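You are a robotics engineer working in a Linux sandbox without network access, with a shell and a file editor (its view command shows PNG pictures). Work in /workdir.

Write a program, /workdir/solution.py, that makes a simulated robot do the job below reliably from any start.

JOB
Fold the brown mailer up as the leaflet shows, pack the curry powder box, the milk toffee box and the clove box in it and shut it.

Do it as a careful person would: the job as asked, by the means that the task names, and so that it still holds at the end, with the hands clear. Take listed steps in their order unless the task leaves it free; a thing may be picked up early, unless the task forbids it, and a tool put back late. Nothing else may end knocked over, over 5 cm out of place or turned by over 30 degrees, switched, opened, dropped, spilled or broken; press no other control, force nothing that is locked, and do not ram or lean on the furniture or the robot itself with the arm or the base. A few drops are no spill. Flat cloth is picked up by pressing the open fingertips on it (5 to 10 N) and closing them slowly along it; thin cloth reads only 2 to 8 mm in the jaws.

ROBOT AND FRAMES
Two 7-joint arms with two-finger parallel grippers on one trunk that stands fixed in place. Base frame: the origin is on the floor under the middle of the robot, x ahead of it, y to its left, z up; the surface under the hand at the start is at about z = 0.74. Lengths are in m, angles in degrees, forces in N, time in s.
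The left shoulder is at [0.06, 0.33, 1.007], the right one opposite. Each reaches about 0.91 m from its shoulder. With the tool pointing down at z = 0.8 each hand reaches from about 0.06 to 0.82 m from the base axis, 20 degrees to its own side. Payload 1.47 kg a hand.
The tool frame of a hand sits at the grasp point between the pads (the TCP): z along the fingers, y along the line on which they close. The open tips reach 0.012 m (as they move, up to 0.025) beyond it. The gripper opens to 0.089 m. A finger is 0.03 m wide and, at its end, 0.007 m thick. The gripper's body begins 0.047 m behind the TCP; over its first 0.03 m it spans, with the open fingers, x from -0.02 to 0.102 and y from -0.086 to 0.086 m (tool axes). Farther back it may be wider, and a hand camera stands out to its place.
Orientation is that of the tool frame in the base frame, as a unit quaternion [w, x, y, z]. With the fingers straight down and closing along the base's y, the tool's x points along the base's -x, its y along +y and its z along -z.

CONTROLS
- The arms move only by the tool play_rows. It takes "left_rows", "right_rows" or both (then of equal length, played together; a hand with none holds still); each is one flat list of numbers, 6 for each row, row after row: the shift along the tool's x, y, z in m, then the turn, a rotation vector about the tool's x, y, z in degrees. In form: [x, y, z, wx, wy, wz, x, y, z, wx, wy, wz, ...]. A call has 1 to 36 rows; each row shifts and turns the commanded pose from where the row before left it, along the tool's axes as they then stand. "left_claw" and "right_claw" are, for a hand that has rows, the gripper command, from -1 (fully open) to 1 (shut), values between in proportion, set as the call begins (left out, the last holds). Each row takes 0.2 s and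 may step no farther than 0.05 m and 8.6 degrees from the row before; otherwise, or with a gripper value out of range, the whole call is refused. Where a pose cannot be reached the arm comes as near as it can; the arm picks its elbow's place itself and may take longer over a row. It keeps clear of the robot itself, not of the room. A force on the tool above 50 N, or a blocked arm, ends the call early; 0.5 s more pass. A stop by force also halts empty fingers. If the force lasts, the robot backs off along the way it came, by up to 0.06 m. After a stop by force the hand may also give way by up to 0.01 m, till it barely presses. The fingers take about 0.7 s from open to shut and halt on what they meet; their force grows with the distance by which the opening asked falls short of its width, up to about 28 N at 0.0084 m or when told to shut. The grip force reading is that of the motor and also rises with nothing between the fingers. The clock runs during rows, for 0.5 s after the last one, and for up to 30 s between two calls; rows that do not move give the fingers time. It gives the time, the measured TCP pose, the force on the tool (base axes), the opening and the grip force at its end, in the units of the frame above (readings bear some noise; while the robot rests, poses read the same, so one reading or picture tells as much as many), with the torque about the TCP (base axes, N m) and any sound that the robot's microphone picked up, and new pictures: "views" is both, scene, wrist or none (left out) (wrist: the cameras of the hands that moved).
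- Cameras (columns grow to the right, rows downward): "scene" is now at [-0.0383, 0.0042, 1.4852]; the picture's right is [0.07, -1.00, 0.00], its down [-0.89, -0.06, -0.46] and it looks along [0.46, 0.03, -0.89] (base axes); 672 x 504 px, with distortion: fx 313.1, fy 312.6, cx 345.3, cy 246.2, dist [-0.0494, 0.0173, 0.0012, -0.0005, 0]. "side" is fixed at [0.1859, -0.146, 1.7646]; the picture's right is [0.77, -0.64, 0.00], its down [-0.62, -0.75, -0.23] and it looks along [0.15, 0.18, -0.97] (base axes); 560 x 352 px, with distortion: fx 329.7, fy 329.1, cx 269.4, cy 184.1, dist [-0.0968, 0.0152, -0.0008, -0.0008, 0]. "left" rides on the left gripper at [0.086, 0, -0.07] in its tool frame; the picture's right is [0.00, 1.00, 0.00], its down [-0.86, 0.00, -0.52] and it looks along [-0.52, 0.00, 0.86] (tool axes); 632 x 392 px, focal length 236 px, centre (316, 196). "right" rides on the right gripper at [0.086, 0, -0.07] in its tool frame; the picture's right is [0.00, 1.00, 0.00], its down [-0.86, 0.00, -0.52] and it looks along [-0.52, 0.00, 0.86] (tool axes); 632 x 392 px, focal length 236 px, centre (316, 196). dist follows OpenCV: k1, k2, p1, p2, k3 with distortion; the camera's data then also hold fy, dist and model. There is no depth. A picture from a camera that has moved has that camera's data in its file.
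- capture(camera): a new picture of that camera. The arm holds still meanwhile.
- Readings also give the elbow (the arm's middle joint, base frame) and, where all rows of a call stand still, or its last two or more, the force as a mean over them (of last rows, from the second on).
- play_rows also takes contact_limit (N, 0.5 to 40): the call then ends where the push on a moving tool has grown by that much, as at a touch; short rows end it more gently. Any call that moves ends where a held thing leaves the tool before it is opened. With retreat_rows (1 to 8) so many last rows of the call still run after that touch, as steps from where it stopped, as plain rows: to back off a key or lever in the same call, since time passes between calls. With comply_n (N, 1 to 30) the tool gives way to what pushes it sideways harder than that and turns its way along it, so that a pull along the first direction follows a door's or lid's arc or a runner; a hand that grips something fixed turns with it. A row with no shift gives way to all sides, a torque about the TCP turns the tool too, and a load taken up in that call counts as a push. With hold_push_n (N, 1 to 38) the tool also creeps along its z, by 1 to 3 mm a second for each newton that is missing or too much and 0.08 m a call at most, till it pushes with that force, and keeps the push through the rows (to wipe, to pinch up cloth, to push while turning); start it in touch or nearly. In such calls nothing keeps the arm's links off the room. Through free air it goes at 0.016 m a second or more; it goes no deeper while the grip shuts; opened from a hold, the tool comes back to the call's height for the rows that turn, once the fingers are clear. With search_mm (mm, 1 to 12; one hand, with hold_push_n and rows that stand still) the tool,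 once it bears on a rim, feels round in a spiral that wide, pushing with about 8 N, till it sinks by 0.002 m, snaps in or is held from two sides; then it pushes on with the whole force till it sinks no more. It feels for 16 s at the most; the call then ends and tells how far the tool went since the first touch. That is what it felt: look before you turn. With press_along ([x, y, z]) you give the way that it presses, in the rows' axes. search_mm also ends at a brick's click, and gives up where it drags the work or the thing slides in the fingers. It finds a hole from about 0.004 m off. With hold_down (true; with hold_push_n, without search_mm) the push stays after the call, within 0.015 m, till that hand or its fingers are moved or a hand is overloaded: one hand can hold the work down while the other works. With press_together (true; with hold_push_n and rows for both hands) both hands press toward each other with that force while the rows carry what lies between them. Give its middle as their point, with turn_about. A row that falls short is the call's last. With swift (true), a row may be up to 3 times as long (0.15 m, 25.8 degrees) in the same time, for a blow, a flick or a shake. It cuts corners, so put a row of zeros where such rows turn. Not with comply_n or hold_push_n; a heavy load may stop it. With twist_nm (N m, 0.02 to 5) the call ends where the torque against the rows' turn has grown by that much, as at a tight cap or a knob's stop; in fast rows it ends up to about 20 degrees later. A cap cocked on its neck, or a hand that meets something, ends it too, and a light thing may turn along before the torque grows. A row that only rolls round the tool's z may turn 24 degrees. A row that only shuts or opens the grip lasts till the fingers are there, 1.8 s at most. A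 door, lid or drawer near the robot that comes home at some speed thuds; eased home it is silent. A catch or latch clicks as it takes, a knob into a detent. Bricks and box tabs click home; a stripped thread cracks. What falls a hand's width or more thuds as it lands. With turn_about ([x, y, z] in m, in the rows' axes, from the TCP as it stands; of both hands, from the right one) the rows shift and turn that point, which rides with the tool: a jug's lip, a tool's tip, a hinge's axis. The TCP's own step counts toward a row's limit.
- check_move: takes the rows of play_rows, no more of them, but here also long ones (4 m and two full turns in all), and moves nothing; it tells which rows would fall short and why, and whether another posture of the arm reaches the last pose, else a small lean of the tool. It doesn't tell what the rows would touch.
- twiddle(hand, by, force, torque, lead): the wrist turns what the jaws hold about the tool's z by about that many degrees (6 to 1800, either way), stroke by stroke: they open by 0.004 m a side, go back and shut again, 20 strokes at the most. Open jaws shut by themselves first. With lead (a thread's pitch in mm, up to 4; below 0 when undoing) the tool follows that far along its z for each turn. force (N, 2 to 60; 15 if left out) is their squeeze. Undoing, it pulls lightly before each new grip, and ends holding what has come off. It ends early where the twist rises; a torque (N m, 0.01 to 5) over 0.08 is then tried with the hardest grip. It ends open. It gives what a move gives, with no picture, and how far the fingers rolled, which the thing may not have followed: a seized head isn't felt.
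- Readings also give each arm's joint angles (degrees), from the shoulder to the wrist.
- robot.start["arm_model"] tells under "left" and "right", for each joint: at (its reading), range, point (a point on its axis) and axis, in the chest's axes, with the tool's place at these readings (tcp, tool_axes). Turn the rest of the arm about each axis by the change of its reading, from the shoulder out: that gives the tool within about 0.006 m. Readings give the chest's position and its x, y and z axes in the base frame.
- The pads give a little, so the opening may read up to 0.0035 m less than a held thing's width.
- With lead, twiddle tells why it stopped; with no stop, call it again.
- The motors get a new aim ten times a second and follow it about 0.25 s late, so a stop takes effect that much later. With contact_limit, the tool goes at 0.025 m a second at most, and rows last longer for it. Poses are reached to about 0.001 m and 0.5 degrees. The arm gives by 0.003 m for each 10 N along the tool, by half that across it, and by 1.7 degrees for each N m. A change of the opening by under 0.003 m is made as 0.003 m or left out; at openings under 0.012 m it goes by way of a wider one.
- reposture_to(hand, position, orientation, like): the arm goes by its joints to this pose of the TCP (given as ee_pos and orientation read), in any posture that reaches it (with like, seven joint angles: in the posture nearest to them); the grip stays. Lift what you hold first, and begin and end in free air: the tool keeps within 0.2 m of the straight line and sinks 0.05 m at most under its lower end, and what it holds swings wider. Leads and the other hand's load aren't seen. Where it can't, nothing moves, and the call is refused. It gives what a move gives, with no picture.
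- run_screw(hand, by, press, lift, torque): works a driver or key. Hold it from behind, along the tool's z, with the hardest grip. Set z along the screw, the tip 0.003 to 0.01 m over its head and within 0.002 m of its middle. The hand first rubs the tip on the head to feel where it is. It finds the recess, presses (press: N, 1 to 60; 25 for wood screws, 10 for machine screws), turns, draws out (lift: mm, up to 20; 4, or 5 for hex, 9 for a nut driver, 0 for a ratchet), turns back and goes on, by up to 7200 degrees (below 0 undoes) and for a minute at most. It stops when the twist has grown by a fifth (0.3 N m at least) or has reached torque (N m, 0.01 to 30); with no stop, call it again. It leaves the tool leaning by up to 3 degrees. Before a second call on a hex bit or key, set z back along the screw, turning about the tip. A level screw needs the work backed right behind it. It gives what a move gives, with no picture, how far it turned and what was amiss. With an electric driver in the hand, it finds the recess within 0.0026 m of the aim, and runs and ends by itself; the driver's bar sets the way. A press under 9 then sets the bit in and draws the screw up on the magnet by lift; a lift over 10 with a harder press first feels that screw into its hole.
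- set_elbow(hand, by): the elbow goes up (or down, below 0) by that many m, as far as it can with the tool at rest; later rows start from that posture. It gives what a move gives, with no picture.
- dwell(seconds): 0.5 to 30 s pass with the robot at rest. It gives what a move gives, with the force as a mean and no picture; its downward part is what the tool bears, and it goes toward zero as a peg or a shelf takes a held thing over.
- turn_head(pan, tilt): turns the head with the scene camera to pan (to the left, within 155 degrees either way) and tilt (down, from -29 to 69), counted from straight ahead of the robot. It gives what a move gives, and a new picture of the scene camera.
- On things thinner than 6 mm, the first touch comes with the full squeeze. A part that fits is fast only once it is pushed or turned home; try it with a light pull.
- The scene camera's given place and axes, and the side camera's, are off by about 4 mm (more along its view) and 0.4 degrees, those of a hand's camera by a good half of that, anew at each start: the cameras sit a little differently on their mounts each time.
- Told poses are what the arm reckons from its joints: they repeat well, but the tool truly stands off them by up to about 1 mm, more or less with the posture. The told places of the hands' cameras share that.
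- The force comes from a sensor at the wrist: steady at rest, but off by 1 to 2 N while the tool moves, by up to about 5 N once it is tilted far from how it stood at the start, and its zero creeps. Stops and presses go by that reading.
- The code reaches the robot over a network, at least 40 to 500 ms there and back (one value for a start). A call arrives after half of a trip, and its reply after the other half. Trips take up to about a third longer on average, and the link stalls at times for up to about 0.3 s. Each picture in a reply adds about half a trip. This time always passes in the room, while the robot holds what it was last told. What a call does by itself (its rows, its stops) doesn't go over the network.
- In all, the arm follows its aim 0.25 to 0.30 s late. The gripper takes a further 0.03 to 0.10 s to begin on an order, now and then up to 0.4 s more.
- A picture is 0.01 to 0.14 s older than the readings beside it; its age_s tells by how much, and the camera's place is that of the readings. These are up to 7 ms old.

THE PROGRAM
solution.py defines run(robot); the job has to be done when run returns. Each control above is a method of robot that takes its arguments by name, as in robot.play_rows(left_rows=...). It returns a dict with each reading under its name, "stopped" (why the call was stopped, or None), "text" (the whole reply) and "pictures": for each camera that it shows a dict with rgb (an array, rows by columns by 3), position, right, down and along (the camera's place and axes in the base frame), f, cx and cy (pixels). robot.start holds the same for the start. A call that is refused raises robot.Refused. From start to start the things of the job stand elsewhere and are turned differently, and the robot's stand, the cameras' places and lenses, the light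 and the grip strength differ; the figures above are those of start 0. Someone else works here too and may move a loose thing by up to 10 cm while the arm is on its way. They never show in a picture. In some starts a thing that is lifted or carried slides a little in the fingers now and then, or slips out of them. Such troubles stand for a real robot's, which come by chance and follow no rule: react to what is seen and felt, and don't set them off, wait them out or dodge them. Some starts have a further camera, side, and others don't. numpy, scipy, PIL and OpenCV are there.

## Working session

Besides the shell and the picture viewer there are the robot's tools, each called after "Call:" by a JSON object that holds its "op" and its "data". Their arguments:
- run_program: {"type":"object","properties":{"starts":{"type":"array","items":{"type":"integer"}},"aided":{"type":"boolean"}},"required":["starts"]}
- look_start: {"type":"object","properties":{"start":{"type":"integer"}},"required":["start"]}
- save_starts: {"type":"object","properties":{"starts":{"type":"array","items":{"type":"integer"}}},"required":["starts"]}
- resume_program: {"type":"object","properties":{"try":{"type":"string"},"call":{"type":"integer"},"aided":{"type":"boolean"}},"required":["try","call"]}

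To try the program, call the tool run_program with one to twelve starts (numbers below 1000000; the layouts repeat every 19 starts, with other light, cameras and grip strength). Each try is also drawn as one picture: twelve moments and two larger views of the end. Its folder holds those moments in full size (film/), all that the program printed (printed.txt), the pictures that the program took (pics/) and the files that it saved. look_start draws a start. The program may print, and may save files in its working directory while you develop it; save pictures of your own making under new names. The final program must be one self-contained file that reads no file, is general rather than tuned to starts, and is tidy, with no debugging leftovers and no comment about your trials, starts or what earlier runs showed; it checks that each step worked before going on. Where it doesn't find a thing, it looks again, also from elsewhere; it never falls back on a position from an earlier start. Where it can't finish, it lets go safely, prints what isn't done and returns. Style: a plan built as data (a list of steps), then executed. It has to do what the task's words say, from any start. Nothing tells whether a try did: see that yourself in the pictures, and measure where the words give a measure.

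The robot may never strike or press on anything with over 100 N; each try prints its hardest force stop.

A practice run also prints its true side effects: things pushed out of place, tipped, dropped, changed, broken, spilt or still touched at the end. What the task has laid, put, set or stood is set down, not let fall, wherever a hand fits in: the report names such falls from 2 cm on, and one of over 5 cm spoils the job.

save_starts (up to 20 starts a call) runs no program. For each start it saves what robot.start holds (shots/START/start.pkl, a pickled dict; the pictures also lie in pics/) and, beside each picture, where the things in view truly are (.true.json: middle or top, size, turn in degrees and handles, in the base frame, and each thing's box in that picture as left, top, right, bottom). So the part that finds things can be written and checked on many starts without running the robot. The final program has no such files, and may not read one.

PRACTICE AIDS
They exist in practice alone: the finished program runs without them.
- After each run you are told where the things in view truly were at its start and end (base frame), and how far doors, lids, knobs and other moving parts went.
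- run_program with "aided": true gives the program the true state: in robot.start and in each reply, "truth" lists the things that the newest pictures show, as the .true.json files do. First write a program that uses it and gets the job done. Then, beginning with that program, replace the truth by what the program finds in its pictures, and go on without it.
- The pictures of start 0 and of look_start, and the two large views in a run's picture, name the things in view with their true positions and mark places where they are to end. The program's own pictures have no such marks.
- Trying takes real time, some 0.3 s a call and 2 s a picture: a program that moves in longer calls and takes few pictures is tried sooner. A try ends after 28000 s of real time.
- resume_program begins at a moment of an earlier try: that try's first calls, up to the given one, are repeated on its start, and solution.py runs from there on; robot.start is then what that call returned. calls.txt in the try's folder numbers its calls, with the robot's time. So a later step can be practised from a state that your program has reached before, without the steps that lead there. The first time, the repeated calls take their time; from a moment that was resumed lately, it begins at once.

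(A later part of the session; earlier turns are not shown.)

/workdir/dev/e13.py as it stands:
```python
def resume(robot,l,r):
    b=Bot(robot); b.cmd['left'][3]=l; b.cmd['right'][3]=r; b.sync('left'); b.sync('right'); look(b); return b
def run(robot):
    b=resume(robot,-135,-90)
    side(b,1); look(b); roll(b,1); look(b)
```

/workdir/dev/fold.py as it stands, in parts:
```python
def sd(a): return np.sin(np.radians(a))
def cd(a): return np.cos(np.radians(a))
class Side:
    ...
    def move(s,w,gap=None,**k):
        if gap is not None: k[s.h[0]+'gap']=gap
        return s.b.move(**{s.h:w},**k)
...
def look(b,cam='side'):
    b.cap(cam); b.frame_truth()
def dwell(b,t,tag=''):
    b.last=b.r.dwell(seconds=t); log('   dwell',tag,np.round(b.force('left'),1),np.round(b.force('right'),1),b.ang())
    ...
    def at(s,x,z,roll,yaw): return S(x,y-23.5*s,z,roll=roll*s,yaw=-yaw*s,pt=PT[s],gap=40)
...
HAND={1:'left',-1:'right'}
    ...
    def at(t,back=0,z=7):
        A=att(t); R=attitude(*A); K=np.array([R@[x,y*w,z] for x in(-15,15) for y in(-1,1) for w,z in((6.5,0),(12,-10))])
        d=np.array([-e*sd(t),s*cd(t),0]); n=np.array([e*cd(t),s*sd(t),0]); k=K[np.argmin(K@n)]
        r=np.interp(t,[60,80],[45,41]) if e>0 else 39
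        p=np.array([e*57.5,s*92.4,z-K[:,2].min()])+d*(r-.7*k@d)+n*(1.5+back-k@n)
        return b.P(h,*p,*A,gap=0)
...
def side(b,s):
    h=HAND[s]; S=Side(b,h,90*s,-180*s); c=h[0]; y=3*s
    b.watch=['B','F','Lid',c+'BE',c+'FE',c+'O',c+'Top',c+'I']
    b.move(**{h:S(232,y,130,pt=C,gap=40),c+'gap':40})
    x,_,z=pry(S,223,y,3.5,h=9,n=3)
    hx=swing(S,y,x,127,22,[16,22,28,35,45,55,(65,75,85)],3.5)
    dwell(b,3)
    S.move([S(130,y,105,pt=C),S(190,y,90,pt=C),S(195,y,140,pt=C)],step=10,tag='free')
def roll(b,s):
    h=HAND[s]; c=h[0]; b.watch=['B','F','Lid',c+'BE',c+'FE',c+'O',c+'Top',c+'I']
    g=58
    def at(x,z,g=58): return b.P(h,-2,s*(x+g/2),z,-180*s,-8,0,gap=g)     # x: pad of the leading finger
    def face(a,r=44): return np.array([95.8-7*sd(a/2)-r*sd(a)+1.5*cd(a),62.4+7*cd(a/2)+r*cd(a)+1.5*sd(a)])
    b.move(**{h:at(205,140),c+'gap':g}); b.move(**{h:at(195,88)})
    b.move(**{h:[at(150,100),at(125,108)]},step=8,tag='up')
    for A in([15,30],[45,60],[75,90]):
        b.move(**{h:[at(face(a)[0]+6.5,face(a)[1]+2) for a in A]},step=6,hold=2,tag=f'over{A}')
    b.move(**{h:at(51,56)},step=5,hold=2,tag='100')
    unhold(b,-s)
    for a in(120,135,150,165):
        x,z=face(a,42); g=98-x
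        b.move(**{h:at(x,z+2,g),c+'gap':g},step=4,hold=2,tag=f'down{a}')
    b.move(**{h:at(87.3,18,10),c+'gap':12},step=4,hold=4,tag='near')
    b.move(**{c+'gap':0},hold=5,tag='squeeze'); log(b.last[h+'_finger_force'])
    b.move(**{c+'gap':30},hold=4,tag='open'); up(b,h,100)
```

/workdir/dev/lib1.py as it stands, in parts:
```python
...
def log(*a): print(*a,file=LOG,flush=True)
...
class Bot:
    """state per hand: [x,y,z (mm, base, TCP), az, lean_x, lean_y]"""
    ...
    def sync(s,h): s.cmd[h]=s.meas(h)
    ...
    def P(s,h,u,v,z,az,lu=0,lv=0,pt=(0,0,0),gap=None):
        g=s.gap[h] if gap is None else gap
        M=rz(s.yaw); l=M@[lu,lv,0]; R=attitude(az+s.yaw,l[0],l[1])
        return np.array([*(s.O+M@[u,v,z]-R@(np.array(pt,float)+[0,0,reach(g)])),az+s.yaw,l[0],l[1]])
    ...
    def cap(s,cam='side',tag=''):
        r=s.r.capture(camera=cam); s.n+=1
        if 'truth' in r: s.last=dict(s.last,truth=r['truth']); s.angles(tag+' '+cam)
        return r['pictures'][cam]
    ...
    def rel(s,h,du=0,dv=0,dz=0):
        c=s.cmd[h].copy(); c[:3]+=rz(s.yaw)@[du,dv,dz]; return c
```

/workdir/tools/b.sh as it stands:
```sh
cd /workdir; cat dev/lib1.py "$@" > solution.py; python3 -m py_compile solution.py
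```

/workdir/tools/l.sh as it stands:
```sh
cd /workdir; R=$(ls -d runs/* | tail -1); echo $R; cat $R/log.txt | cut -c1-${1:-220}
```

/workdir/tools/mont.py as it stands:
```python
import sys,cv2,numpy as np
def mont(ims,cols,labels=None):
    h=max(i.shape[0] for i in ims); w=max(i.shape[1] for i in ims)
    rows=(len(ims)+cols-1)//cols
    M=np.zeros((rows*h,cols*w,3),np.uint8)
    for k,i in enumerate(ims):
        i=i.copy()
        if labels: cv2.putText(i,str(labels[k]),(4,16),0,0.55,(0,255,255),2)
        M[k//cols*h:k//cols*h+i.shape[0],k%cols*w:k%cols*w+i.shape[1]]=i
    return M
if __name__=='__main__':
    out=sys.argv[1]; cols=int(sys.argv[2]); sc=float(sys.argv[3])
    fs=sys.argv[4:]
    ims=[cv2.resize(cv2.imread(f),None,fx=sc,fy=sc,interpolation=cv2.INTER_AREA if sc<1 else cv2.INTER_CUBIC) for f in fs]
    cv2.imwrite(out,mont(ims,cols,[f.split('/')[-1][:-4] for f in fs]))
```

```bash
cd /workdir; sh tools/l.sh 230 | sed 's/([lr] [^)]*)//'
```

```text
runs/024_start9
   >> 1  side B=76 F=82 lFE=83 Lid=4 rBE=76 rFE=82 | [395 192   1] 0 0
   frame [395.4 192.  740. ] 0.1
2   l tip[ -2.9 246.6 129.6] F[-0.1  0.3  0.1] gap39.9    B=76 F=82 lBE=78 lFE=83 Lid=4 | [0 0 1] 0 0
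3   l tip[ -1.1 247.4  29.9] F[0.6 0.3 0.3] gap39.9    B=76 F=82 lI=0 lTop=0 | [0 0 1] 0 0
4   l tip[ -2.  247.4   6.3] F[0.6 0.7 1. ]    B=76 F=82 lI=0 lO=0 lTop=0 | [0 0 1] 0 0
5 table  l tip[ -2.  247.7  -0.3] F[0.6 0.5 0.5]  TOUCH  B=76 F=82 lI=0 lO=0 lTop=0 | [0 0 1] 0 0
6   l tip[ -1.  246.4   0. ] F[0.6 0.4 0.3]    B=76 F=82 lI=0 lO=0 lTop=0 | [0 0 1] 0 0
7 edge  l tip[ -1.9 241.1   0.2] F[0.7 1.5 0.3]  TOUCH  B=76 F=82 lI=0 lO=0 lTop=0 | [0 0 1] 0 0
8 press  l tip[ -1.8 241.2  -0.1] F[-0.2  2.9  0.4]    B=76 F=82 lI=0 lO=0 lTop=0 | [0 0 1] 0 0
9 walk  l tip[ -3.5 240.5   4.8] F[1.3 4.9 0.4]    B=76 F=82 lI=1 lO=3 lTop=2 Lid=4 | [0 0 1] 0 0
10 walk  l tip[ -3.3 239.5   4.5] F[-1.   5.   0.9]    B=76 F=82 lI=4 lO=4 lTop=4 | [1 0 1] 0 0
11 walk  l tip[ -3.6 238.3   5. ] F[1.  4.2 0.6]    B=76 F=82 lI=4 lO=6 lTop=5 Lid=4 | [1 0 1] 0 0
12 level  l tip[ -4.7 237.    0.6] F[-1.3  2.4  0.1]    B=76 F=82 lI=5 lO=6 lTop=5 | [1 0 1] 0 0
hinge 98.39456080874803
13 arc16  l tip[ -1.6 235.1  15.2] F[ 0.   1.3 -0. ]    B=76 F=82 lI=5 lO=10 lTop=6 | [1 0 1] 0 0
14 arc22  l tip[ -1.9 230.9  28.1] F[-0.8  2.7  0.4]    B=76 F=82 lI=8 lO=13 lTop=8 Lid=4 | [1 0 1] 0 0
15 arc28  l tip[ -1.6 224.3  41.1] F[-1.   2.2  0.2]    B=76 F=82 lI=11 lO=16 lTop=12 Lid=4 | [1 0 1] 0 0
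16 arc35  l tip[ -1.6 216.5  55.3] F[-0.7  1.7  0. ]    B=76 F=82 lI=10 lO=23 lTop=11 Lid=4 | [1 0 1] 0 0
17 arc45  l tip[ -1.8 202.5  73.4] F[-0.1  1.5 -0. ]    B=76 F=82 lI=10 lO=34 lTop=11 Lid=4 | [1 0 1] 0 0
18 arc55  l tip[ -1.6 185.3  88.5] F[-0.3  1.7  0.2]    B=76 F=82 lBE=78 lI=9 lO=45 lTop=10 | [1 0 1] 0 0
19 arc(65, 75, 85)  l tip[ -1.6 124.5 114.1] F[-0.3  1.   0. ]    B=76 F=81 lBE=86 lFE=87 lI=7 lO=78 lTop=8 | [1 0 1] 0 0
hinge 98.39456080874803
   dwell  [-0.2  1.   0.1] [-2.7 -4.3 25. ] B=76 F=81 lBE=86 lFE=87 lI=6 lO=78 lTop=7 rBE=76 rFE=82 | [1 0 1] 0 0
20 free  l tip[ -2.1 209.9 140.2] F[0.1 0.7 0. ]    B=76 F=81 lI=1 lTop=1 Lid=4 | [1 0 1] 0 0
   >> 21  side B=76 F=81 lI=1 lTop=1 Lid=4 rBE=76 rFE=82 | [1 0 1] 0 0
   frame [396.4 192.4 740. ] 0.2
22   l tip[ -1.8 234.1 140.2] F[0.  0.4 0.2] gap58.1    B=76 F=81 lBE=78 lFE=83 lI=1 Lid=4 | [0 0 1] 0 0
23   l tip[ -1.  223.9  88.6] F[0.3 0.4 0.4]    B=76 F=81 lI=1 lO=41 lTop=1 Lid=4 | [0 1 1] 0 0
24 up  l tip[ -0.5 153.6 109.3] F[ 0.2  0.7 -0.1]    B=76 F=81 lBE=78 lFE=83 lI=1 lO=41 lTop=1 | [0 1 1] 0 0
25 over[15, 30]  l tip[ -2.1 108.4 109.6] F[0.2 0.4 0.1]    B=76 F=81 lBE=78 lFE=83 lI=1 lO=41 lTop=1 | [0 1 1] 0 0
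26 over[45, 60]  l tip[-2.2 90.2 93.4] F[0.1 0.5 0.2]    B=76 F=81 lBE=78 lFE=83 lI=1 lO=41 lTop=1 | [0 1 1] 0 0
27 over[75, 90]  l tip[-1.8 82.  71. ] F[0.2 0.7 0.1]    B=76 F=81 lBE=78 lFE=83 lI=1 lO=41 lTop=1 | [0 1 1] 0 0
28 100  l tip[-2.4 79.8 56.2] F[-0.   0.5  0. ]    B=76 F=81 lBE=78 lFE=83 lI=1 lO=41 lTop=1 | [0 1 1] 0 0
29   r tip[ -8.3 -43.1  66.9] F[-0.  -1.3  0.2] ERR[ -4  -5 -18   0   1   1] J[ 41  23  14 116  -5  30 148]   B=76 F=81 lBE=78 lFE=83 lI=1 lO=40 lTop=1 Lid=4 | [-1 -2  1] 0 0
30   r tip[ -60.  -199.8  169.9] F[-0.2 -1.5 -0.2]   B=76 F=81 lBE=78 lFE=83 lI=1 lO=40 lTop=1 Lid=4 | [-1 -2  1] 0 0
31 down120  l tip[-1.4 75.7 47.8] F[-0.1  0.4 -0. ] gap44.8   B=76 F=81 lBE=78 lFE=83 lI=1 lO=40 lTop=1 Lid=4 | [-1 -2  1] 0 0
32 down135  l tip[-1.8 78.2 38.1] F[0.  0.6 0.1] gap39.9   B=78 F=81 lBE=77 lFE=83 lI=1 lO=40 lTop=1 Lid=4 | [ 1 -3  1] 0 0
33 down150  l tip[-1.3 82.4 30.2] F[-0.1  0.5  0.1] gap30.8   B=78 F=81 lBE=77 lFE=83 lI=1 lO=40 lTop=1 Lid=4 | [ 2 -3  1] -1 0
34 down165  l tip[-1.9 87.9 24.8] F[ 0.1  0.5 -0.2] gap22.0   B=78 F=81 lBE=76 lFE=83 lI=1 lO=40 lTop=1 Lid=4 | [ 2 -3  1] -1 0
35 near  l tip[-1.4 92.5 17.6] F[-0.1  0.3 -0.1] gap12.2   B=79 F=81 lBE=77 lFE=83 lI=1 lO=40 lTop=1 Lid=4 | [ 3 -5  1] -1 0
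36 squeeze  l tip[-1.6 92.5 18.2] F[-0.3  0.6 -0.1] gap2.7   B=79 F=81 lBE=78 lFE=85 lI=1 lO=40 lTop=1 Lid=4 | [-3 -4  2] -5 0
24.5
37 open  l tip[-1.6 92.6 18.1] F[-0.1  0.3 -0.1] gap30.0   B=79 F=81 lBE=78 lFE=83 lI=1 lO=35 lTop=1 Lid=4 | [-3 -2  1] -5 0
38   l tip[ -2.   93.4 118.5] F[-0.2  0.4  0. ]   B=79 F=81 lBE=78 lFE=83 lI=1 lO=35 lTop=1 Lid=4 | [-3 -2  1] -5 0
   >> 39  side B=79 F=81 lBE=78 lFE=83 lI=1 lO=35 lTop=1 Lid=4 T=1 | [-3 -2  1] -5 0
   frame [393.1 189.9 740. ] -5.1
```

```bash
cd /workdir; python3 - <<'E'
s=open('dev/fold.py').read()
s=s.replace('''    dwell(b,3)
    S.move([S(130,y,105,pt=C),S(190,y,90,pt=C),S(195,y,140,pt=C)],step=10,tag='free')
''','''    b.move(**{h:[b.P(h,-3,s*(112+15*cd(p)+(20+9)*sd(p)),108,-s*(90+p),-8*p/90,0,gap=40) for p in range(0,91,15)]},step=8,tag='spin')
''')
s=s.replace('''    b.move(**{h:at(205,140),c+'gap':g}); b.move(**{h:at(195,88)})
    b.move(**{h:[at(150,100),at(125,108)]},step=8,tag='up')
''','''    b.move(**{h:at(118,108),c+'gap':g},step=3,hold=2,tag='wide')
''')
open('dev/fold.py','w').write(s)
E
sh tools/b.sh dev/fold.py dev/e13.py
```

```text
(no output)
```

Call:
{"op": "resume_program", "data": {"try": "023_start9", "call": 128, "aided": true}}

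```text
start 9: the program ran to its end; ended at 425 s after 37 calls; force stops 0; side effects: mailer left side is still touched; mailer left inner is still touched; mailer front is still touched; picture: runs/025_start9/film.png
truly, at the start (base frame, m): brown mailer middle [0.337, 0.163, 0.741], turned -98.0 degrees; curry powder box middle [0.524, -0.062, 0.75], turned 18.0 degrees; brown mailer inside top [0.341, 0.162, 0.743], turned -98.0 degrees; milk toffee box middle [0.406, -0.136, 0.749], turned 9.0 degrees; clove box middle [0.547, -0.166, 0.749], turned -154.0 degrees; brown mailer back wall middle [0.423, 0.151, 0.741], turned to -0.0 degrees (shut 90.0, open 0.0); brown mailer left back ear middle [0.438, 0.267, 0.741], turned to 0.0 degrees (shut 90.0, open 0.0); brown mailer lid middle [0.508, 0.139, 0.741], turned to -0.0 degrees (shut 90.0, open 0.0); brown mailer left lid wing middle [0.523, 0.245, 0.741], turned to 0.0 degrees (shut 90.0, open 0.0); brown mailer left outer wall middle [0.354, 0.288, 0.741], turned to -0.0 degrees (shut 90.0, open 0.0); brown mailer right inner wall middle [0.311, -0.029, 0.741], turned to 0.0 degrees (shut 90.0, open 0.0); brown mailer right back ear middle [0.406, 0.035, 0.741], turned to 0.0 degrees (shut 90.0, open 0.0); brown mailer right lid wing middle [0.494, 0.033, 0.741], turned to 0.0 degrees (shut 90.0, open 0.0); cup lid middle [0.485, -0.322, 0.746], turned 90.0 degrees; brown mailer right wall top middle [0.315, 0.004, 0.741], turned to 0.0 degrees (shut 90.0, open 0.0); brown mailer left wall top middle [0.358, 0.321, 0.741], turned to 0.0 degrees (shut 90.0, open 0.0)
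truly, at the end (base frame, m): brown mailer middle [0.359, 0.211, 0.811], turned -96.0 degrees; curry powder box middle [0.524, -0.062, 0.75], turned 18.0 degrees; milk toffee box middle [0.406, -0.136, 0.749], turned 9.0 degrees; clove box middle [0.547, -0.166, 0.749], turned -154.0 degrees; brown mailer left front ear middle [0.371, 0.295, 0.874], turned to 89.1 degrees (shut 90.0, open 0.0); brown mailer left wall top middle [0.418, 0.293, 0.864], turned to 47.6 degrees (shut 90.0, open 0.0); brown mailer left inner wall middle [0.398, 0.279, 0.847], turned to 101.2 degrees (shut 90.0, open 0.0); brown mailer left outer wall middle [0.393, 0.301, 0.844], turned to 88.4 degrees (shut 90.0, open 0.0); brown mailer left back ear middle [0.418, 0.299, 0.816], turned to 89.1 degrees (shut 90.0, open 0.0); brown mailer front wall middle [0.344, 0.203, 0.877], turned to 79.9 degrees (shut 90.0, open 0.0); brown mailer left lid wing middle [0.506, 0.3, 0.84], turned to -0.7 degrees (shut 90.0, open 0.0); brown mailer back wall middle [0.422, 0.209, 0.781], turned to 79.9 degrees (shut 90.0, open 0.0); brown mailer lid middle [0.494, 0.195, 0.823], turned to 3.0 degrees (shut 90.0, open 0.0); brown mailer right front ear middle [0.352, 0.109, 0.845], turned to 81.3 degrees (shut 90.0, open 0.0); brown mailer right inner wall middle [0.343, 0.02, 0.784], turned to 0.3 degrees (shut 90.0, open 0.0); brown mailer right wall top middle [0.345, 0.053, 0.788], turned to 0.8 degrees (shut 90.0, open 0.0)
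truly, parts that move: brown mailer back wall turns from 90 (shut) to 0 (open) degrees: -0 at the start, -0 to 80.8 on the way, 79.9 at the end; brown mailer left back ear turns from 90 (shut) to 0 (open) degrees: 0 at the start, 0 to 98.2 on the way, 89.1 at the end; brown mailer lid turns from 90 (shut) to 0 (open) degrees: -0 at the start, -0 to 3.9 on the way, 3 at the end; brown mailer left lid wing turns from 90 (shut) to 0 (open) degrees: 0 at the start, -0.7 to 0 on the way, -0.7 at the end; brown mailer left outer wall turns from 90 (shut) to 0 (open) degrees: -0 at the start, -0 to 91.2 on the way, 88.4 at the end; brown mailer right inner wall turns from 90 (shut) to 0 (open) degrees: 0 at the start, 0 to 0.3 on the way, 0.3 at the end; brown mailer right back ear turns from 90 (shut) to 0 (open) degrees: 0 at the start, 0 to 75.9 on the way, 75.6 at the end; brown mailer right lid wing turns from 90 (shut) to 0 (open) degrees: 0 at the start, 0 to 0 on the way, 0 at the end
```

```bash
cd /workdir; sh tools/l.sh 230 | sed 's/([lr] [^)]*)//' | tail -n +21
```

```text
18 arc55  l tip[ -2.3 185.1  88.5] F[0.2 1.9 0.7]    B=76 F=82 lFE=83 lI=9 lO=46 lTop=10 | [1 0 1] 0 0
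19 arc(65, 75, 85)  l tip[ -1.9 124.  113.6] F[-0.1  1.1  0.5]    B=76 F=81 lBE=86 lFE=87 lI=6 lO=78 lTop=7 | [1 0 1] 0 0
hinge 98.12598572623591
20 spin  l tip[ -2.1 140.7 107.4] F[ 0.2  1.1 -0.2]    B=76 F=81 lBE=87 lFE=88 lI=4 lO=81 lTop=5 | [1 0 1] 0 0
   >> 21  side B=76 F=81 lBE=87 lFE=88 lI=4 lO=81 lTop=5 rBE=76 rFE=82 | [1 0 1] 0 0
   frame [396.2 192.4 740. ] 0.1
22 wide  l tip[ -1.  146.5 107.5] F[0.  1.  0.4] gap57.8    B=76 F=81 lBE=87 lFE=88 lI=4 lO=83 lTop=4 | [0 0 1] 0 0
23 over[15, 30]  l tip[ -0.9 109.  109.6] F[0.9 2.1 0.8]    B=76 F=81 lBE=93 lFE=94 lI=13 lO=91 lTop=16 | [0 0 1] 0 0
24 over[45, 60]  l tip[-1.3 89.8 93.6] F[0.8 0.9 1.9]    B=76 F=81 lBE=95 lFE=96 lI=14 lO=91 lTop=41 | [0 0 1] 0 0
25 over[75, 90]  l tip[-1.1 82.1 71.2] F[1.3 0.4 2.6]    B=76 F=81 lBE=97 lFE=92 lI=24 lO=90 lTop=63 | [0 0 1] 0 0
26 100  l tip[-0.5 79.1 56.5] F[0.7 0.5 3.2]    B=77 F=81 lBE=98 lFE=93 lI=41 lO=91 lTop=65 | [0 1 1] 0 0
27   r tip[ -7.6 -43.3  67.6] F[-0.3 -1.  -0.2] ERR[ -3  -5 -17   0   1   1] J[ 41  23  14 116  -5  30 147]    B=77 F=81 lBE=98 lFE=93 lI=42 lO=91 lTop=64 Lid=4 | [0 0 1] 0 0
28   r tip[ -59.9 -199.9  169.1] F[-0.3 -1.1  0.1]    B=77 F=81 lBE=98 lFE=93 lI=43 lO=91 lTop=64 Lid=4 | [0 0 1] 0 0
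29 down120  l tip[ 0.3 75.8 48.9] F[0.3 1.5 3.1] gap45.6   B=77 F=81 lBE=98 lFE=94 lI=54 lO=91 lTop=62 Lid=4 | [1 3 1] 0 0
30 down135  l tip[-2.  76.9 37.9] F[ 0.1 -0.3  2.6] gap38.4 stopped in row 4 (left hand): the held thing left the tool; the commanded pose is now the measured one  B=77 F=81 lBE=94 lFE=91 lI=77 lO=90 lTop=57 Lid=4 | [0 0 1] 0 0
31 down150  l tip[-1.7 81.9 32.2] F[ 0.1 -0.5  2.3] gap32.7 stopped in row 4 (left hand): the held thing left the tool; the commanded pose is now the measured one  B=77 F=81 lBE=90 lFE=89 lI=94 lO=89 lTop=52 Lid=4 | [0 1 1] 0 0
32 down165  l tip[-0.4 85.2 30.2] F[-2.5 -3.1 12. ] ERR[ 2 -2  5  0  0  0] J[  51  -12  -48  162  -26   20 -152] gap23.6   B=78 F=81 lBE=89 lFE=89 lI=108 lO=89 lTop=50 Lid=4 | [1 0 1] 0 0
33 near  l tip[ 0.5 91.  19.5] F[-1.1 -5.1 17. ] gap15.6   B=79 F=81 lBE=90 lFE=90 lI=116 lO=90 lTop=55 Lid=4 | [1 3 1] -1 0
34 squeeze  l tip[ 0.8 94.2 18.5] F[ 0.   0.1 13.8] gap9.1   B=80 F=81 lBE=90 lFE=90 lI=122 lO=90 lTop=58 Lid=4 | [1 3 1] 0 0
26.4
35 open  l tip[ 0.6 94.2 18.9] F[0.  0.1 0.5] gap30.4   B=81 F=81 lBE=89 lFE=89 lI=106 lO=89 lTop=50 Lid=4 | [ 1 12  1] -1 0
36   l tip[ -3.2  94.6 113.4] F[ 0.   0.8 -0.4] ERR[-4  0 -6  0  0  0] J[  45  -31  -38  158  -30   43 -149]   B=80 F=80 lBE=89 lFE=89 lI=101 lO=88 lTop=48 Lid=3 | [-36  20  71] -6 52
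   >> 37  side B=80 F=80 lBE=89 lFE=89 lI=101 lO=88 lTop=48 Lid=3 rFE=81 | [-37  19  71] -6 52
   frame [360.1 210.6 740. ] -3.9
```

```bash
cd /workdir; cat > dev/e14.py <<'E'
def resume(robot,l,r):
    b=Bot(robot); b.cmd['left'][3]=l; b.cmd['right'][3]=r; b.sync('left'); b.sync('right'); look(b); return b
def run(robot):
    b=resume(robot,-180,-90); s=1
    h=HAND[s]; c=h[0]; b.watch=['B','F',c+'BE',c+'FE',c+'O',c+'Top',c+'I']
    def at(x,z,g=58): return b.P(h,-2,s*(x+g/2),z,-180*s,-8,0,gap=g)
    def face(a,r,t): return np.array([95.8-7*sd(t)-r*sd(a)+1.5*cd(a),62.4+7*cd(t)+r*cd(a)+1.5*sd(a)])
    b.move(**{h:at(112,88)},step=5)
    for a in(15,35,55,75,90,105):
        x,z=face(a,16,max(a-12,a/2)); b.move(**{h:at(x+np.interp(a,[75,105],[6.5,0]),z+1)},step=4,hold=2,tag=f'over{a}')
    dwell(b,4)
    for a,r in((120,20),(135,25),(150,31),(162,37)):
        x,z=face(a,r,82)
        b.move(**{h:at(x+1,z+1)},step=3,hold=2,tag=f'down{a}')
    b.move(**{h:at(x+1,z+1,26),c+'gap':26},step=3,hold=3,tag='narrow')
    x,z=face(174,43,85); b.move(**{h:at(x+1,z+1,26)},step=2,hold=2,tag='174')
    b.move(**{h:at(x+1,z+1,14),c+'gap':14},step=2,hold=3,tag='narrow')
    b.move(**{h:at(88.3,z+1,8),c+'gap':8},step=2,hold=3,tag='squeeze'); log(b.last[h+'_finger_force'])
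    for i in range(4): b.move(**{h:b.rel(h,dz=-2)},step=1,hold=2,tag='drag')
    b.move(**{c+'gap':60},hold=4,tag='open'); b.cap(); b.cap('left')
E
sh tools/b.sh dev/fold.py dev/e14.py
```

```text
(no output)
```

Call:
{"op": "resume_program", "data": {"try": "025_start9", "call": 150, "aided": true}}

```text
start 9: the program ran to its end; ended at 442 s after 24 calls; force stops 1, the hardest at 54 N; side effects: mailer is still touched; mailer left inner is still touched; picture: runs/026_start9/film.png
truly, at the start (base frame, m): brown mailer middle [0.337, 0.163, 0.741], turned -98.0 degrees; curry powder box middle [0.524, -0.062, 0.75], turned 18.0 degrees; brown mailer inside top [0.341, 0.162, 0.743], turned -98.0 degrees; milk toffee box middle [0.406, -0.136, 0.749], turned 9.0 degrees; clove box middle [0.547, -0.166, 0.749], turned -154.0 degrees; brown mailer back wall middle [0.423, 0.151, 0.741], turned to -0.0 degrees (shut 90.0, open 0.0); brown mailer left back ear middle [0.438, 0.267, 0.741], turned to 0.0 degrees (shut 90.0, open 0.0); brown mailer lid middle [0.508, 0.139, 0.741], turned to -0.0 degrees (shut 90.0, open 0.0); brown mailer left lid wing middle [0.523, 0.245, 0.741], turned to 0.0 degrees (shut 90.0, open 0.0); brown mailer left outer wall middle [0.354, 0.288, 0.741], turned to -0.0 degrees (shut 90.0, open 0.0); brown mailer right inner wall middle [0.311, -0.029, 0.741], turned to 0.0 degrees (shut 90.0, open 0.0); brown mailer right back ear middle [0.406, 0.035, 0.741], turned to 0.0 degrees (shut 90.0, open 0.0); brown mailer right lid wing middle [0.494, 0.033, 0.741], turned to 0.0 degrees (shut 90.0, open 0.0); cup lid middle [0.485, -0.322, 0.746], turned 90.0 degrees; brown mailer right wall top middle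 [0.315, 0.004, 0.741], turned to 0.0 degrees (shut 90.0, open 0.0); brown mailer left wall top middle [0.358, 0.321, 0.741], turned to 0.0 degrees (shut 90.0, open 0.0)
truly, at the end (base frame, m): brown mailer middle [0.397, 0.192, 0.741], turned -90.0 degrees; curry powder box middle [0.524, -0.062, 0.75], turned 18.0 degrees; brown mailer inside top [0.401, 0.192, 0.743], turned -90.0 degrees; milk toffee box middle [0.406, -0.136, 0.749], turned 9.0 degrees; clove box middle [0.547, -0.166, 0.749], turned -154.0 degrees; brown mailer left wall top middle [0.398, 0.284, 0.804], turned to 68.8 degrees (shut 90.0, open 0.0); brown mailer left outer wall middle [0.398, 0.288, 0.772], turned to 90.2 degrees (shut 90.0, open 0.0); brown mailer left inner wall middle [0.398, 0.252, 0.797], turned to 36.1 degrees (shut 90.0, open 0.0); brown mailer left front ear middle [0.362, 0.284, 0.774], turned to 92.4 degrees (shut 90.0, open 0.0); brown mailer left back ear middle [0.434, 0.283, 0.774], turned to 92.9 degrees (shut 90.0, open 0.0); brown mailer right front ear middle [0.361, 0.096, 0.774], turned to 81.5 degrees (shut 90.0, open 0.0); brown mailer right back ear middle [0.434, 0.094, 0.774], turned to 75.8 degrees (shut 90.0, open 0.0); brown mailer front wall middle [0.336, 0.192, 0.771], turned to 81.4 degrees (shut 90.0, open 0.0); brown mailer back wall middle [0.459, 0.192, 0.772], turned to 81.1 degrees (shut 90.0, open 0.0); brown mailer right outer wall middle [0.397, 0.066, 0.742], turned to 0.1 degrees (shut 90.0, open 0.0); brown mailer left lid wing middle [0.469, 0.299, 0.857], turned to -0.7 degrees (shut 90.0, open 0.0)
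truly, parts that move: brown mailer back wall turns from 90 (shut) to 0 (open) degrees: -0 at the start, -0 to 81.1 on the way, 81.1 at the end; brown mailer left back ear turns from 90 (shut) to 0 (open) degrees: 0 at the start, 0 to 102.1 on the way, 92.9 at the end; brown mailer lid turns from 90 (shut) to 0 (open) degrees: -0 at the start, -0 to 3.9 on the way, 3.9 at the end; brown mailer left lid wing turns from 90 (shut) to 0 (open) degrees: 0 at the start, -0.7 to 0 on the way, -0.7 at the end; brown mailer left outer wall turns from 90 (shut) to 0 (open) degrees: -0 at the start, -0 to 92.5 on the way, 90.2 at the end; brown mailer right inner wall turns from 90 (shut) to 0 (open) degrees: 0 at the start, 0 to 0 on the way, 0 at the end; brown mailer right back ear turns from 90 (shut) to 0 (open) degrees: 0 at the start, 0 to 75.9 on the way, 75.8 at the end; brown mailer right lid wing turns from 90 (shut) to 0 (open) degrees: 0 at the start, 0 to 0 on the way, 0 at the end
```

```bash
cd /workdir; sh tools/l.sh 260 | sed 's/([lr] [^)]*)//'
```

```text
runs/026_start9
   >> 1  side B=76 F=81 lBE=87 lFE=88 lI=4 lO=83 lTop=4 rBE=76 rFE=82 | [396 192   1] 0 0
   frame [396.2 192.4 740. ] 0.1
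2   l tip[ -1.7 141.   88.6] F[1.9 1.3 2.4]    B=76 F=81 lBE=89 lFE=89 lI=3 lO=87 lTop=4 | [0 0 1] 0 0
3 over15  l tip[ -2.2 128.4  86.2] F[-0.8  2.9  0. ]    B=76 F=81 lBE=93 lFE=94 lI=7 lO=91 lTop=10 | [0 0 1] 0 0
4 over35  l tip[ -2.2 121.4  84.7] F[1.1 2.6 1.8]    B=76 F=81 lBE=99 lFE=104 lI=10 lO=92 lTop=13 | [0 0 1] 0 0
5 over55  l tip[ -2.3 114.8  80.4] F[0.4 2.  3.8]    B=76 F=81 lBE=99 lFE=105 lI=12 lO=92 lTop=22 | [0 0 1] 0 0
6 over75  l tip[ -2.  109.7  74.5] F[0.2 1.3 4.6]    B=76 F=81 lBE=100 lFE=105 lI=12 lO=92 lTop=35 | [0 0 1] 0 0
7 over90  l tip[ -1.6 105.4  67.3] F[1.2 0.9 5. ]    B=76 F=80 lBE=97 lFE=101 lI=12 lO=92 lTop=45 | [0 0 1] 0 0
8 over105  l tip[ -1.4 101.8  60.7] F[ 1.4 -0.   5.4]    B=76 F=80 lBE=95 lFE=91 lI=11 lO=90 lTop=56 | [0 1 1] 0 0
   dwell  [1.5 0.2 4.8] [-2.2 -3.9 24.6] B=76 F=80 lBE=95 lFE=91 lI=10 lO=90 lTop=58 rBE=76 rFE=82 | [0 1 1] 0 0
9 down120  l tip[ -1.2 100.8  56. ] F[1.4 0.3 4.7]    B=76 F=80 lBE=92 lFE=89 lI=10 lO=88 lTop=65 | [0 1 1] 0 0
10 down135  l tip[ -0.8 100.3  49. ] F[2.2 0.3 5. ]    B=77 F=80 lBE=88 lFE=88 lI=11 lO=84 lTop=75 | [0 1 1] 0 0
11 down150  l tip[ -1.  102.7  39.5] F[ 1.8 -0.2  5.3]    B=77 F=80 lBE=87 lFE=88 lI=10 lO=82 lTop=78 | [0 1 1] 0 0
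12 down162  l tip[ -0.7 103.8  33.3] F[ 1.5 -5.2  7.6] ERR[ 1 -2  3  0  0  0] J[  51  -12  -51  162  -28   20 -154]    B=77 F=80 lBE=87 lFE=88 lI=21 lO=81 lTop=75 | [0 1 1] 0 0
13 narrow  l tip[-0.9 92.9 29.9] F[2.4 1.5 9. ] gap33.1    B=78 F=80 lBE=99 lFE=89 lI=36 lO=86 lTop=66 | [0 1 1] 0 0
14 174  l tip[-0.8 94.5 27.5] F[-1.2 -0.9 20.8]  stopped in row 7 (left hand): the held thing left the tool; the commanded pose is now the measured one  B=78 F=80 lBE=94 lFE=88 lI=44 lO=85 lTop=63 | [0 1 1] 0 0
15 narrow  l tip[-0.1 91.5 25.6] F[-5.2  2.6 17.4] ERR[2 1 4 0 0 0] J[  52  -10  -50  162  -27   18 -152] gap30.0    B=79 F=81 lBE=102 lFE=90 lI=44 lO=89 lTop=63 | [0 1 1] 0 0
16 squeeze  l tip[ 0.1 91.3 25.3] F[-7.7  1.6 28. ] ERR[ 2 -1  4  0  0  0] J[  52  -10  -50  162  -27   18 -152] gap30.0    B=79 F=81 lBE=102 lFE=91 lI=43 lO=89 lTop=65 | [0 1 1] 0 0
10.6
17 drag  l tip[ 0.4 91.2 24.9] F[-13.8   0.1  43.8] ERR[ 2 -1  5  0  0  0] J[  53  -10  -50  162  -26   18 -153]    B=80 F=81 lBE=101 lFE=91 lI=39 lO=89 lTop=68 | [0 1 1] 0 0
18 drag  l tip[ 1.  91.3 25.2] F[-0.9  1.3  4.8]  stopped in row 3 (left hand): the force on the tool passed its limit at 54 N (the readings are from after the   B=80 F=81 lBE=92 lFE=90 lI=39 lO=89 lTop=69 | [1 0 1] 0 0
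19 drag  l tip[ 1.1 90.9 25.1] F[-3.3  2.4 10.8]    B=80 F=81 lBE=92 lFE=91 lI=38 lO=89 lTop=70 | [1 0 1] 0 0
20 drag  l tip[ 1.9 90.9 24.8] F[-10.    1.8  23.9] ERR[1 0 4 0 0 0] J[  53  -10  -51  162  -26   18 -154]    B=80 F=81 lBE=92 lFE=91 lI=34 lO=89 lTop=74 | [1 0 1] 0 0
21 open  l tip[ 0.7 91.2 29.8] F[-0.4  1.4  3.6] ERR[0 0 4 0 0 0] J[  53  -10  -51  162  -26   18 -154] gap63.5    B=81 F=81 lBE=93 lFE=92 lI=36 lO=90 lTop=69 | [1 0 1] 0 0
   >> 22  side B=81 F=81 lBE=93 lFE=92 lI=36 lO=90 lTop=69 rBE=76 rFE=82 | [1 0 1] 0 0
   >> 23  left B=81 F=81 lBE=93 lFE=92 lI=36 lO=90 lTop=69 rBE=76 rFE=82 | [1 0 1] 0 0
```

```bash
cd /workdir; ls runs/026_start9/pics runs/026_start9/film; python3 - <<'E'
import cv2,glob,sys
sys.path.insert(0,'tools')
from mont import mont
a=cv2.imread(sorted(glob.glob('runs/026_start9/pics/*left.png'))[-1]); b=cv2.imread(sorted(glob.glob('runs/026_start9/film/*.png'))[-1])
cv2.imwrite('pics/a.png',mont([cv2.resize(a,None,fx=1.3,fy=1.3),cv2.resize(b[120:370,100:400],None,fx=2,fy=2)],2))
E
```

```text
runs/026_start9/film:
00_345s.png
01_345s.png
02_367s.png
03_367s.png
04_387s.png
05_387s.png
06_407s.png
07_407s.png
08_430s.png
09_430s.png
10_442s.png
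11_442s.png

runs/026_start9/pics:
192_side.json
192_side.png
216_side.json
216_side.png
217_left.json
217_left.png
```

View /workdir/pics/a.png

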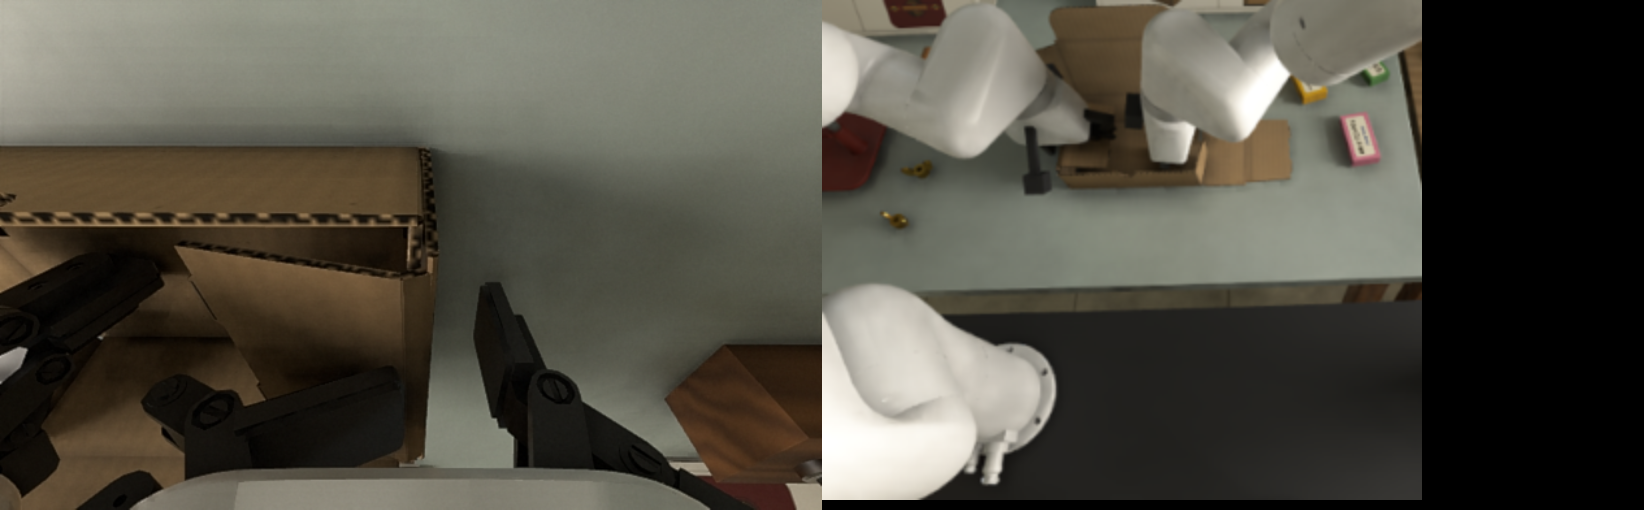

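```bash
cd /workdir; cat > dev/e14.py <<'E'
def resume(robot,l,r):
    b=Bot(robot); b.cmd['left'][3]=l; b.cmd['right'][3]=r; b.sync('left'); b.sync('right'); look(b); return b
def run(robot):
    b=resume(robot,-180,-90); s=1
    h=HAND[s]; c=h[0]; b.watch=['B','F',c+'BE',c+'FE',c+'O',c+'Top',c+'I']
    b.cap('left')
    b.move(**{c+'gap':14},hold=4,tag='loose'); log(b.last[h+'_finger_force'])
    b.move(**{h:b.rel(h,dz=8)},step=2,hold=2)
    b.move(**{c+'gap':7},hold=4,tag='light'); log(b.last[h+'_finger_force'])
    for i in range(6): b.move(**{h:b.rel(h,dz=-2.5)},step=1,hold=2,tag='drag')
    b.cap('left')
    b.move(**{c+'gap':60},hold=4,tag='open'); b.cap(); b.cap('left')
E
sh tools/b.sh dev/fold.py dev/e14.py
```

```text
(no output)
```

Call:
{"op": "resume_program", "data": {"try": "025_start9", "call": 162, "aided": true}}

```text
start 9: the program ran to its end; ended at 444 s after 15 calls; force stops 0; side effects: mailer left side is still touched; mailer left inner is still touched; picture: runs/027_start9/film.png
truly, at the start (base frame, m): brown mailer middle [0.337, 0.163, 0.741], turned -98.0 degrees; curry powder box middle [0.524, -0.062, 0.75], turned 18.0 degrees; brown mailer inside top [0.341, 0.162, 0.743], turned -98.0 degrees; milk toffee box middle [0.406, -0.136, 0.749], turned 9.0 degrees; clove box middle [0.547, -0.166, 0.749], turned -154.0 degrees; brown mailer back wall middle [0.423, 0.151, 0.741], turned to -0.0 degrees (shut 90.0, open 0.0); brown mailer left back ear middle [0.438, 0.267, 0.741], turned to 0.0 degrees (shut 90.0, open 0.0); brown mailer lid middle [0.508, 0.139, 0.741], turned to -0.0 degrees (shut 90.0, open 0.0); brown mailer left lid wing middle [0.523, 0.245, 0.741], turned to 0.0 degrees (shut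 90.0, open 0.0); brown mailer left outer wall middle [0.354, 0.288, 0.741], turned to -0.0 degrees (shut 90.0, open 0.0); brown mailer right inner wall middle [0.311, -0.029, 0.741], turned to 0.0 degrees (shut 90.0, open 0.0); brown mailer right back ear middle [0.406, 0.035, 0.741], turned to 0.0 degrees (shut 90.0, open 0.0); brown mailer right lid wing middle [0.494, 0.033, 0.741], turned to 0.0 degrees (shut 90.0, open 0.0); cup lid middle [0.485, -0.322, 0.746], turned 90.0 degrees; brown mailer right wall top middle [0.315, 0.004, 0.741], turned to 0.0 degrees (shut 90.0, open 0.0); brown mailer left wall top middle [0.358, 0.321, 0.741], turned to 0.0 degrees (shut 90.0, open 0.0)
truly, at the end (base frame, m): brown mailer middle [0.397, 0.21, 0.741], turned -91.0 degrees; curry powder box middle [0.524, -0.062, 0.75], turned 18.0 degrees; brown mailer inside top [0.401, 0.21, 0.743], turned -91.0 degrees; milk toffee box middle [0.406, -0.136, 0.749], turned 9.0 degrees; clove box middle [0.547, -0.166, 0.749], turned -154.0 degrees; brown mailer left inner wall middle [0.399, 0.285, 0.797], turned to 81.2 degrees (shut 90.0, open 0.0); brown mailer left outer wall middle [0.4, 0.311, 0.772], turned to 80.6 degrees (shut 90.0, open 0.0); brown mailer left front ear middle [0.363, 0.305, 0.774], turned to 87.5 degrees (shut 90.0, open 0.0); brown mailer left wall top middle [0.4, 0.314, 0.805], turned to 39.4 degrees (shut 90.0, open 0.0); brown mailer left back ear middle [0.436, 0.303, 0.774], turned to 87.5 degrees (shut 90.0, open 0.0); brown mailer front wall middle [0.337, 0.212, 0.771], turned to 81.6 degrees (shut 90.0, open 0.0); brown mailer back wall middle [0.459, 0.209, 0.772], turned to 81.5 degrees (shut 90.0, open 0.0); brown mailer left lid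 wing middle [0.47, 0.316, 0.857], turned to -0.7 degrees (shut 90.0, open 0.0); brown mailer lid middle [0.468, 0.209, 0.857], turned to 3.6 degrees (shut 90.0, open 0.0); brown mailer right front ear middle [0.359, 0.115, 0.774], turned to 81.3 degrees (shut 90.0, open 0.0); brown mailer right back ear middle [0.432, 0.111, 0.774], turned to 75.6 degrees (shut 90.0, open 0.0)
truly, parts that move: brown mailer back wall turns from 90 (shut) to 0 (open) degrees: -0 at the start, -0 to 81.6 on the way, 81.5 at the end; brown mailer left back ear turns from 90 (shut) to 0 (open) degrees: 0 at the start, 0 to 98.2 on the way, 87.5 at the end; brown mailer lid turns from 90 (shut) to 0 (open) degrees: -0 at the start, -0 to 3.9 on the way, 3.6 at the end; brown mailer left lid wing turns from 90 (shut) to 0 (open) degrees: 0 at the start, -0.7 to 0 on the way, -0.7 at the end; brown mailer left outer wall turns from 90 (shut) to 0 (open) degrees: -0 at the start, -0 to 91.2 on the way, 80.6 at the end; brown mailer right inner wall turns from 90 (shut) to 0 (open) degrees: 0 at the start, 0 to 0 on the way, 0 at the end; brown mailer right back ear turns from 90 (shut) to 0 (open) degrees: 0 at the start, 0 to 75.8 on the way, 75.6 at the end; brown mailer right lid wing turns from 90 (shut) to 0 (open) degrees: 0 at the start, 0 to 0 on the way, 0 at the end
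```

```bash
cd /workdir; sh tools/l.sh 260 | sed 's/([lr] [^)]*)//'; R=$(ls -d runs/* | tail -1); python3 tools/mont.py pics/a.png 2 1.2 $R/pics/*left.png
```

```text
runs/027_start9
   >> 1  side B=80 F=81 lBE=90 lFE=90 lI=122 lO=90 lTop=58 Lid=4 rFE=81 | [397 195   1] 0 0
   frame [397.4 194.6 740. ] -0.2
   >> 2  left B=81 F=81 lBE=90 lFE=90 lI=121 lO=90 lTop=58 Lid=4 rFE=81 | [0 0 1] 0 0
3 loose  l tip[-1.1 92.1 18.7] F[0.  0.5 0.6] gap14.8   B=81 F=81 lBE=90 lFE=90 lI=119 lO=90 lTop=54 | [0 2 1] 0 0
1.1
4   l tip[-6.1 92.5 21. ] F[-0.1  0.9 -0.4] ERR[-5  0 -6  0  1  0] J[  51  -10  -48  163  -27   18 -152]   B=81 F=81 lBE=90 lFE=90 lI=119 lO=90 lTop=54 | [-3  3  5] 0 3
5 light  l tip[-6.2 92.5 21. ] F[-0.3  1.  -0.2] ERR[-5  0 -6  0  1  0] J[  51  -10  -48  162  -27   18 -152] gap9.1   B=81 F=81 lBE=90 lFE=90 lI=120 lO=90 lTop=59 | [-3  0  5] 0 3
9.1
6 drag  l tip[-0.4 92.5 24.6] F[ 0.1  0.6 -0.8]   B=81 F=81 lBE=90 lFE=90 lI=120 lO=90 lTop=60 | [2 0 8] 0 3
7 drag  l tip[-0.3 92.5 22.2] F[ 0.1  0.7 -0.7]   B=81 F=81 lBE=90 lFE=90 lI=120 lO=90 lTop=60 | [2 0 6] 0 3
8 drag  l tip[-0.7 92.3 19.4] F[ 0.   0.3 -0.4]   B=81 F=82 lBE=90 lFE=90 lI=119 lO=90 lTop=60 | [2 0 4] 0 3
9 drag  l tip[ 0.  92.1 17.9] F[-0.6  0.2  1.9]   B=82 F=82 lBE=90 lFE=90 lI=119 lO=90 lTop=60 | [3 0 3] 0 1
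10 drag  l tip[-0.2 92.1 16.2] F[-1.4  0.6  4.1]   B=82 F=82 lBE=90 lFE=90 lI=119 lO=90 lTop=60 | [3 0 1] 0 0
11 drag  l tip[ 0.4 92.1 14.4] F[-2.9  1.6 11.4]   B=82 F=82 lBE=90 lFE=90 lI=119 lO=90 lTop=61 | [3 0 1] 0 0
   >> 12  left B=82 F=82 lBE=90 lFE=90 lI=119 lO=90 lTop=61 Lid=4 rFE=81 | [3 0 1] 0 0
13 open  l tip[-0.2 92.  18.6] F[-0.1  0.4  0.3] gap60.0   B=82 F=82 lBE=88 lFE=88 lI=81 lO=81 lTop=39 | [ 0 15  1] -1 0
   >> 14  side B=82 F=82 lBE=88 lFE=88 lI=81 lO=81 lTop=39 Lid=4 rBE=76 rFE=81 | [ 0 15  1] -1 0
   >> 15  left B=82 F=82 lBE=88 lFE=88 lI=81 lO=81 lTop=39 Lid=4 rBE=76 rFE=81 | [ 0 15  1] -1 0
```

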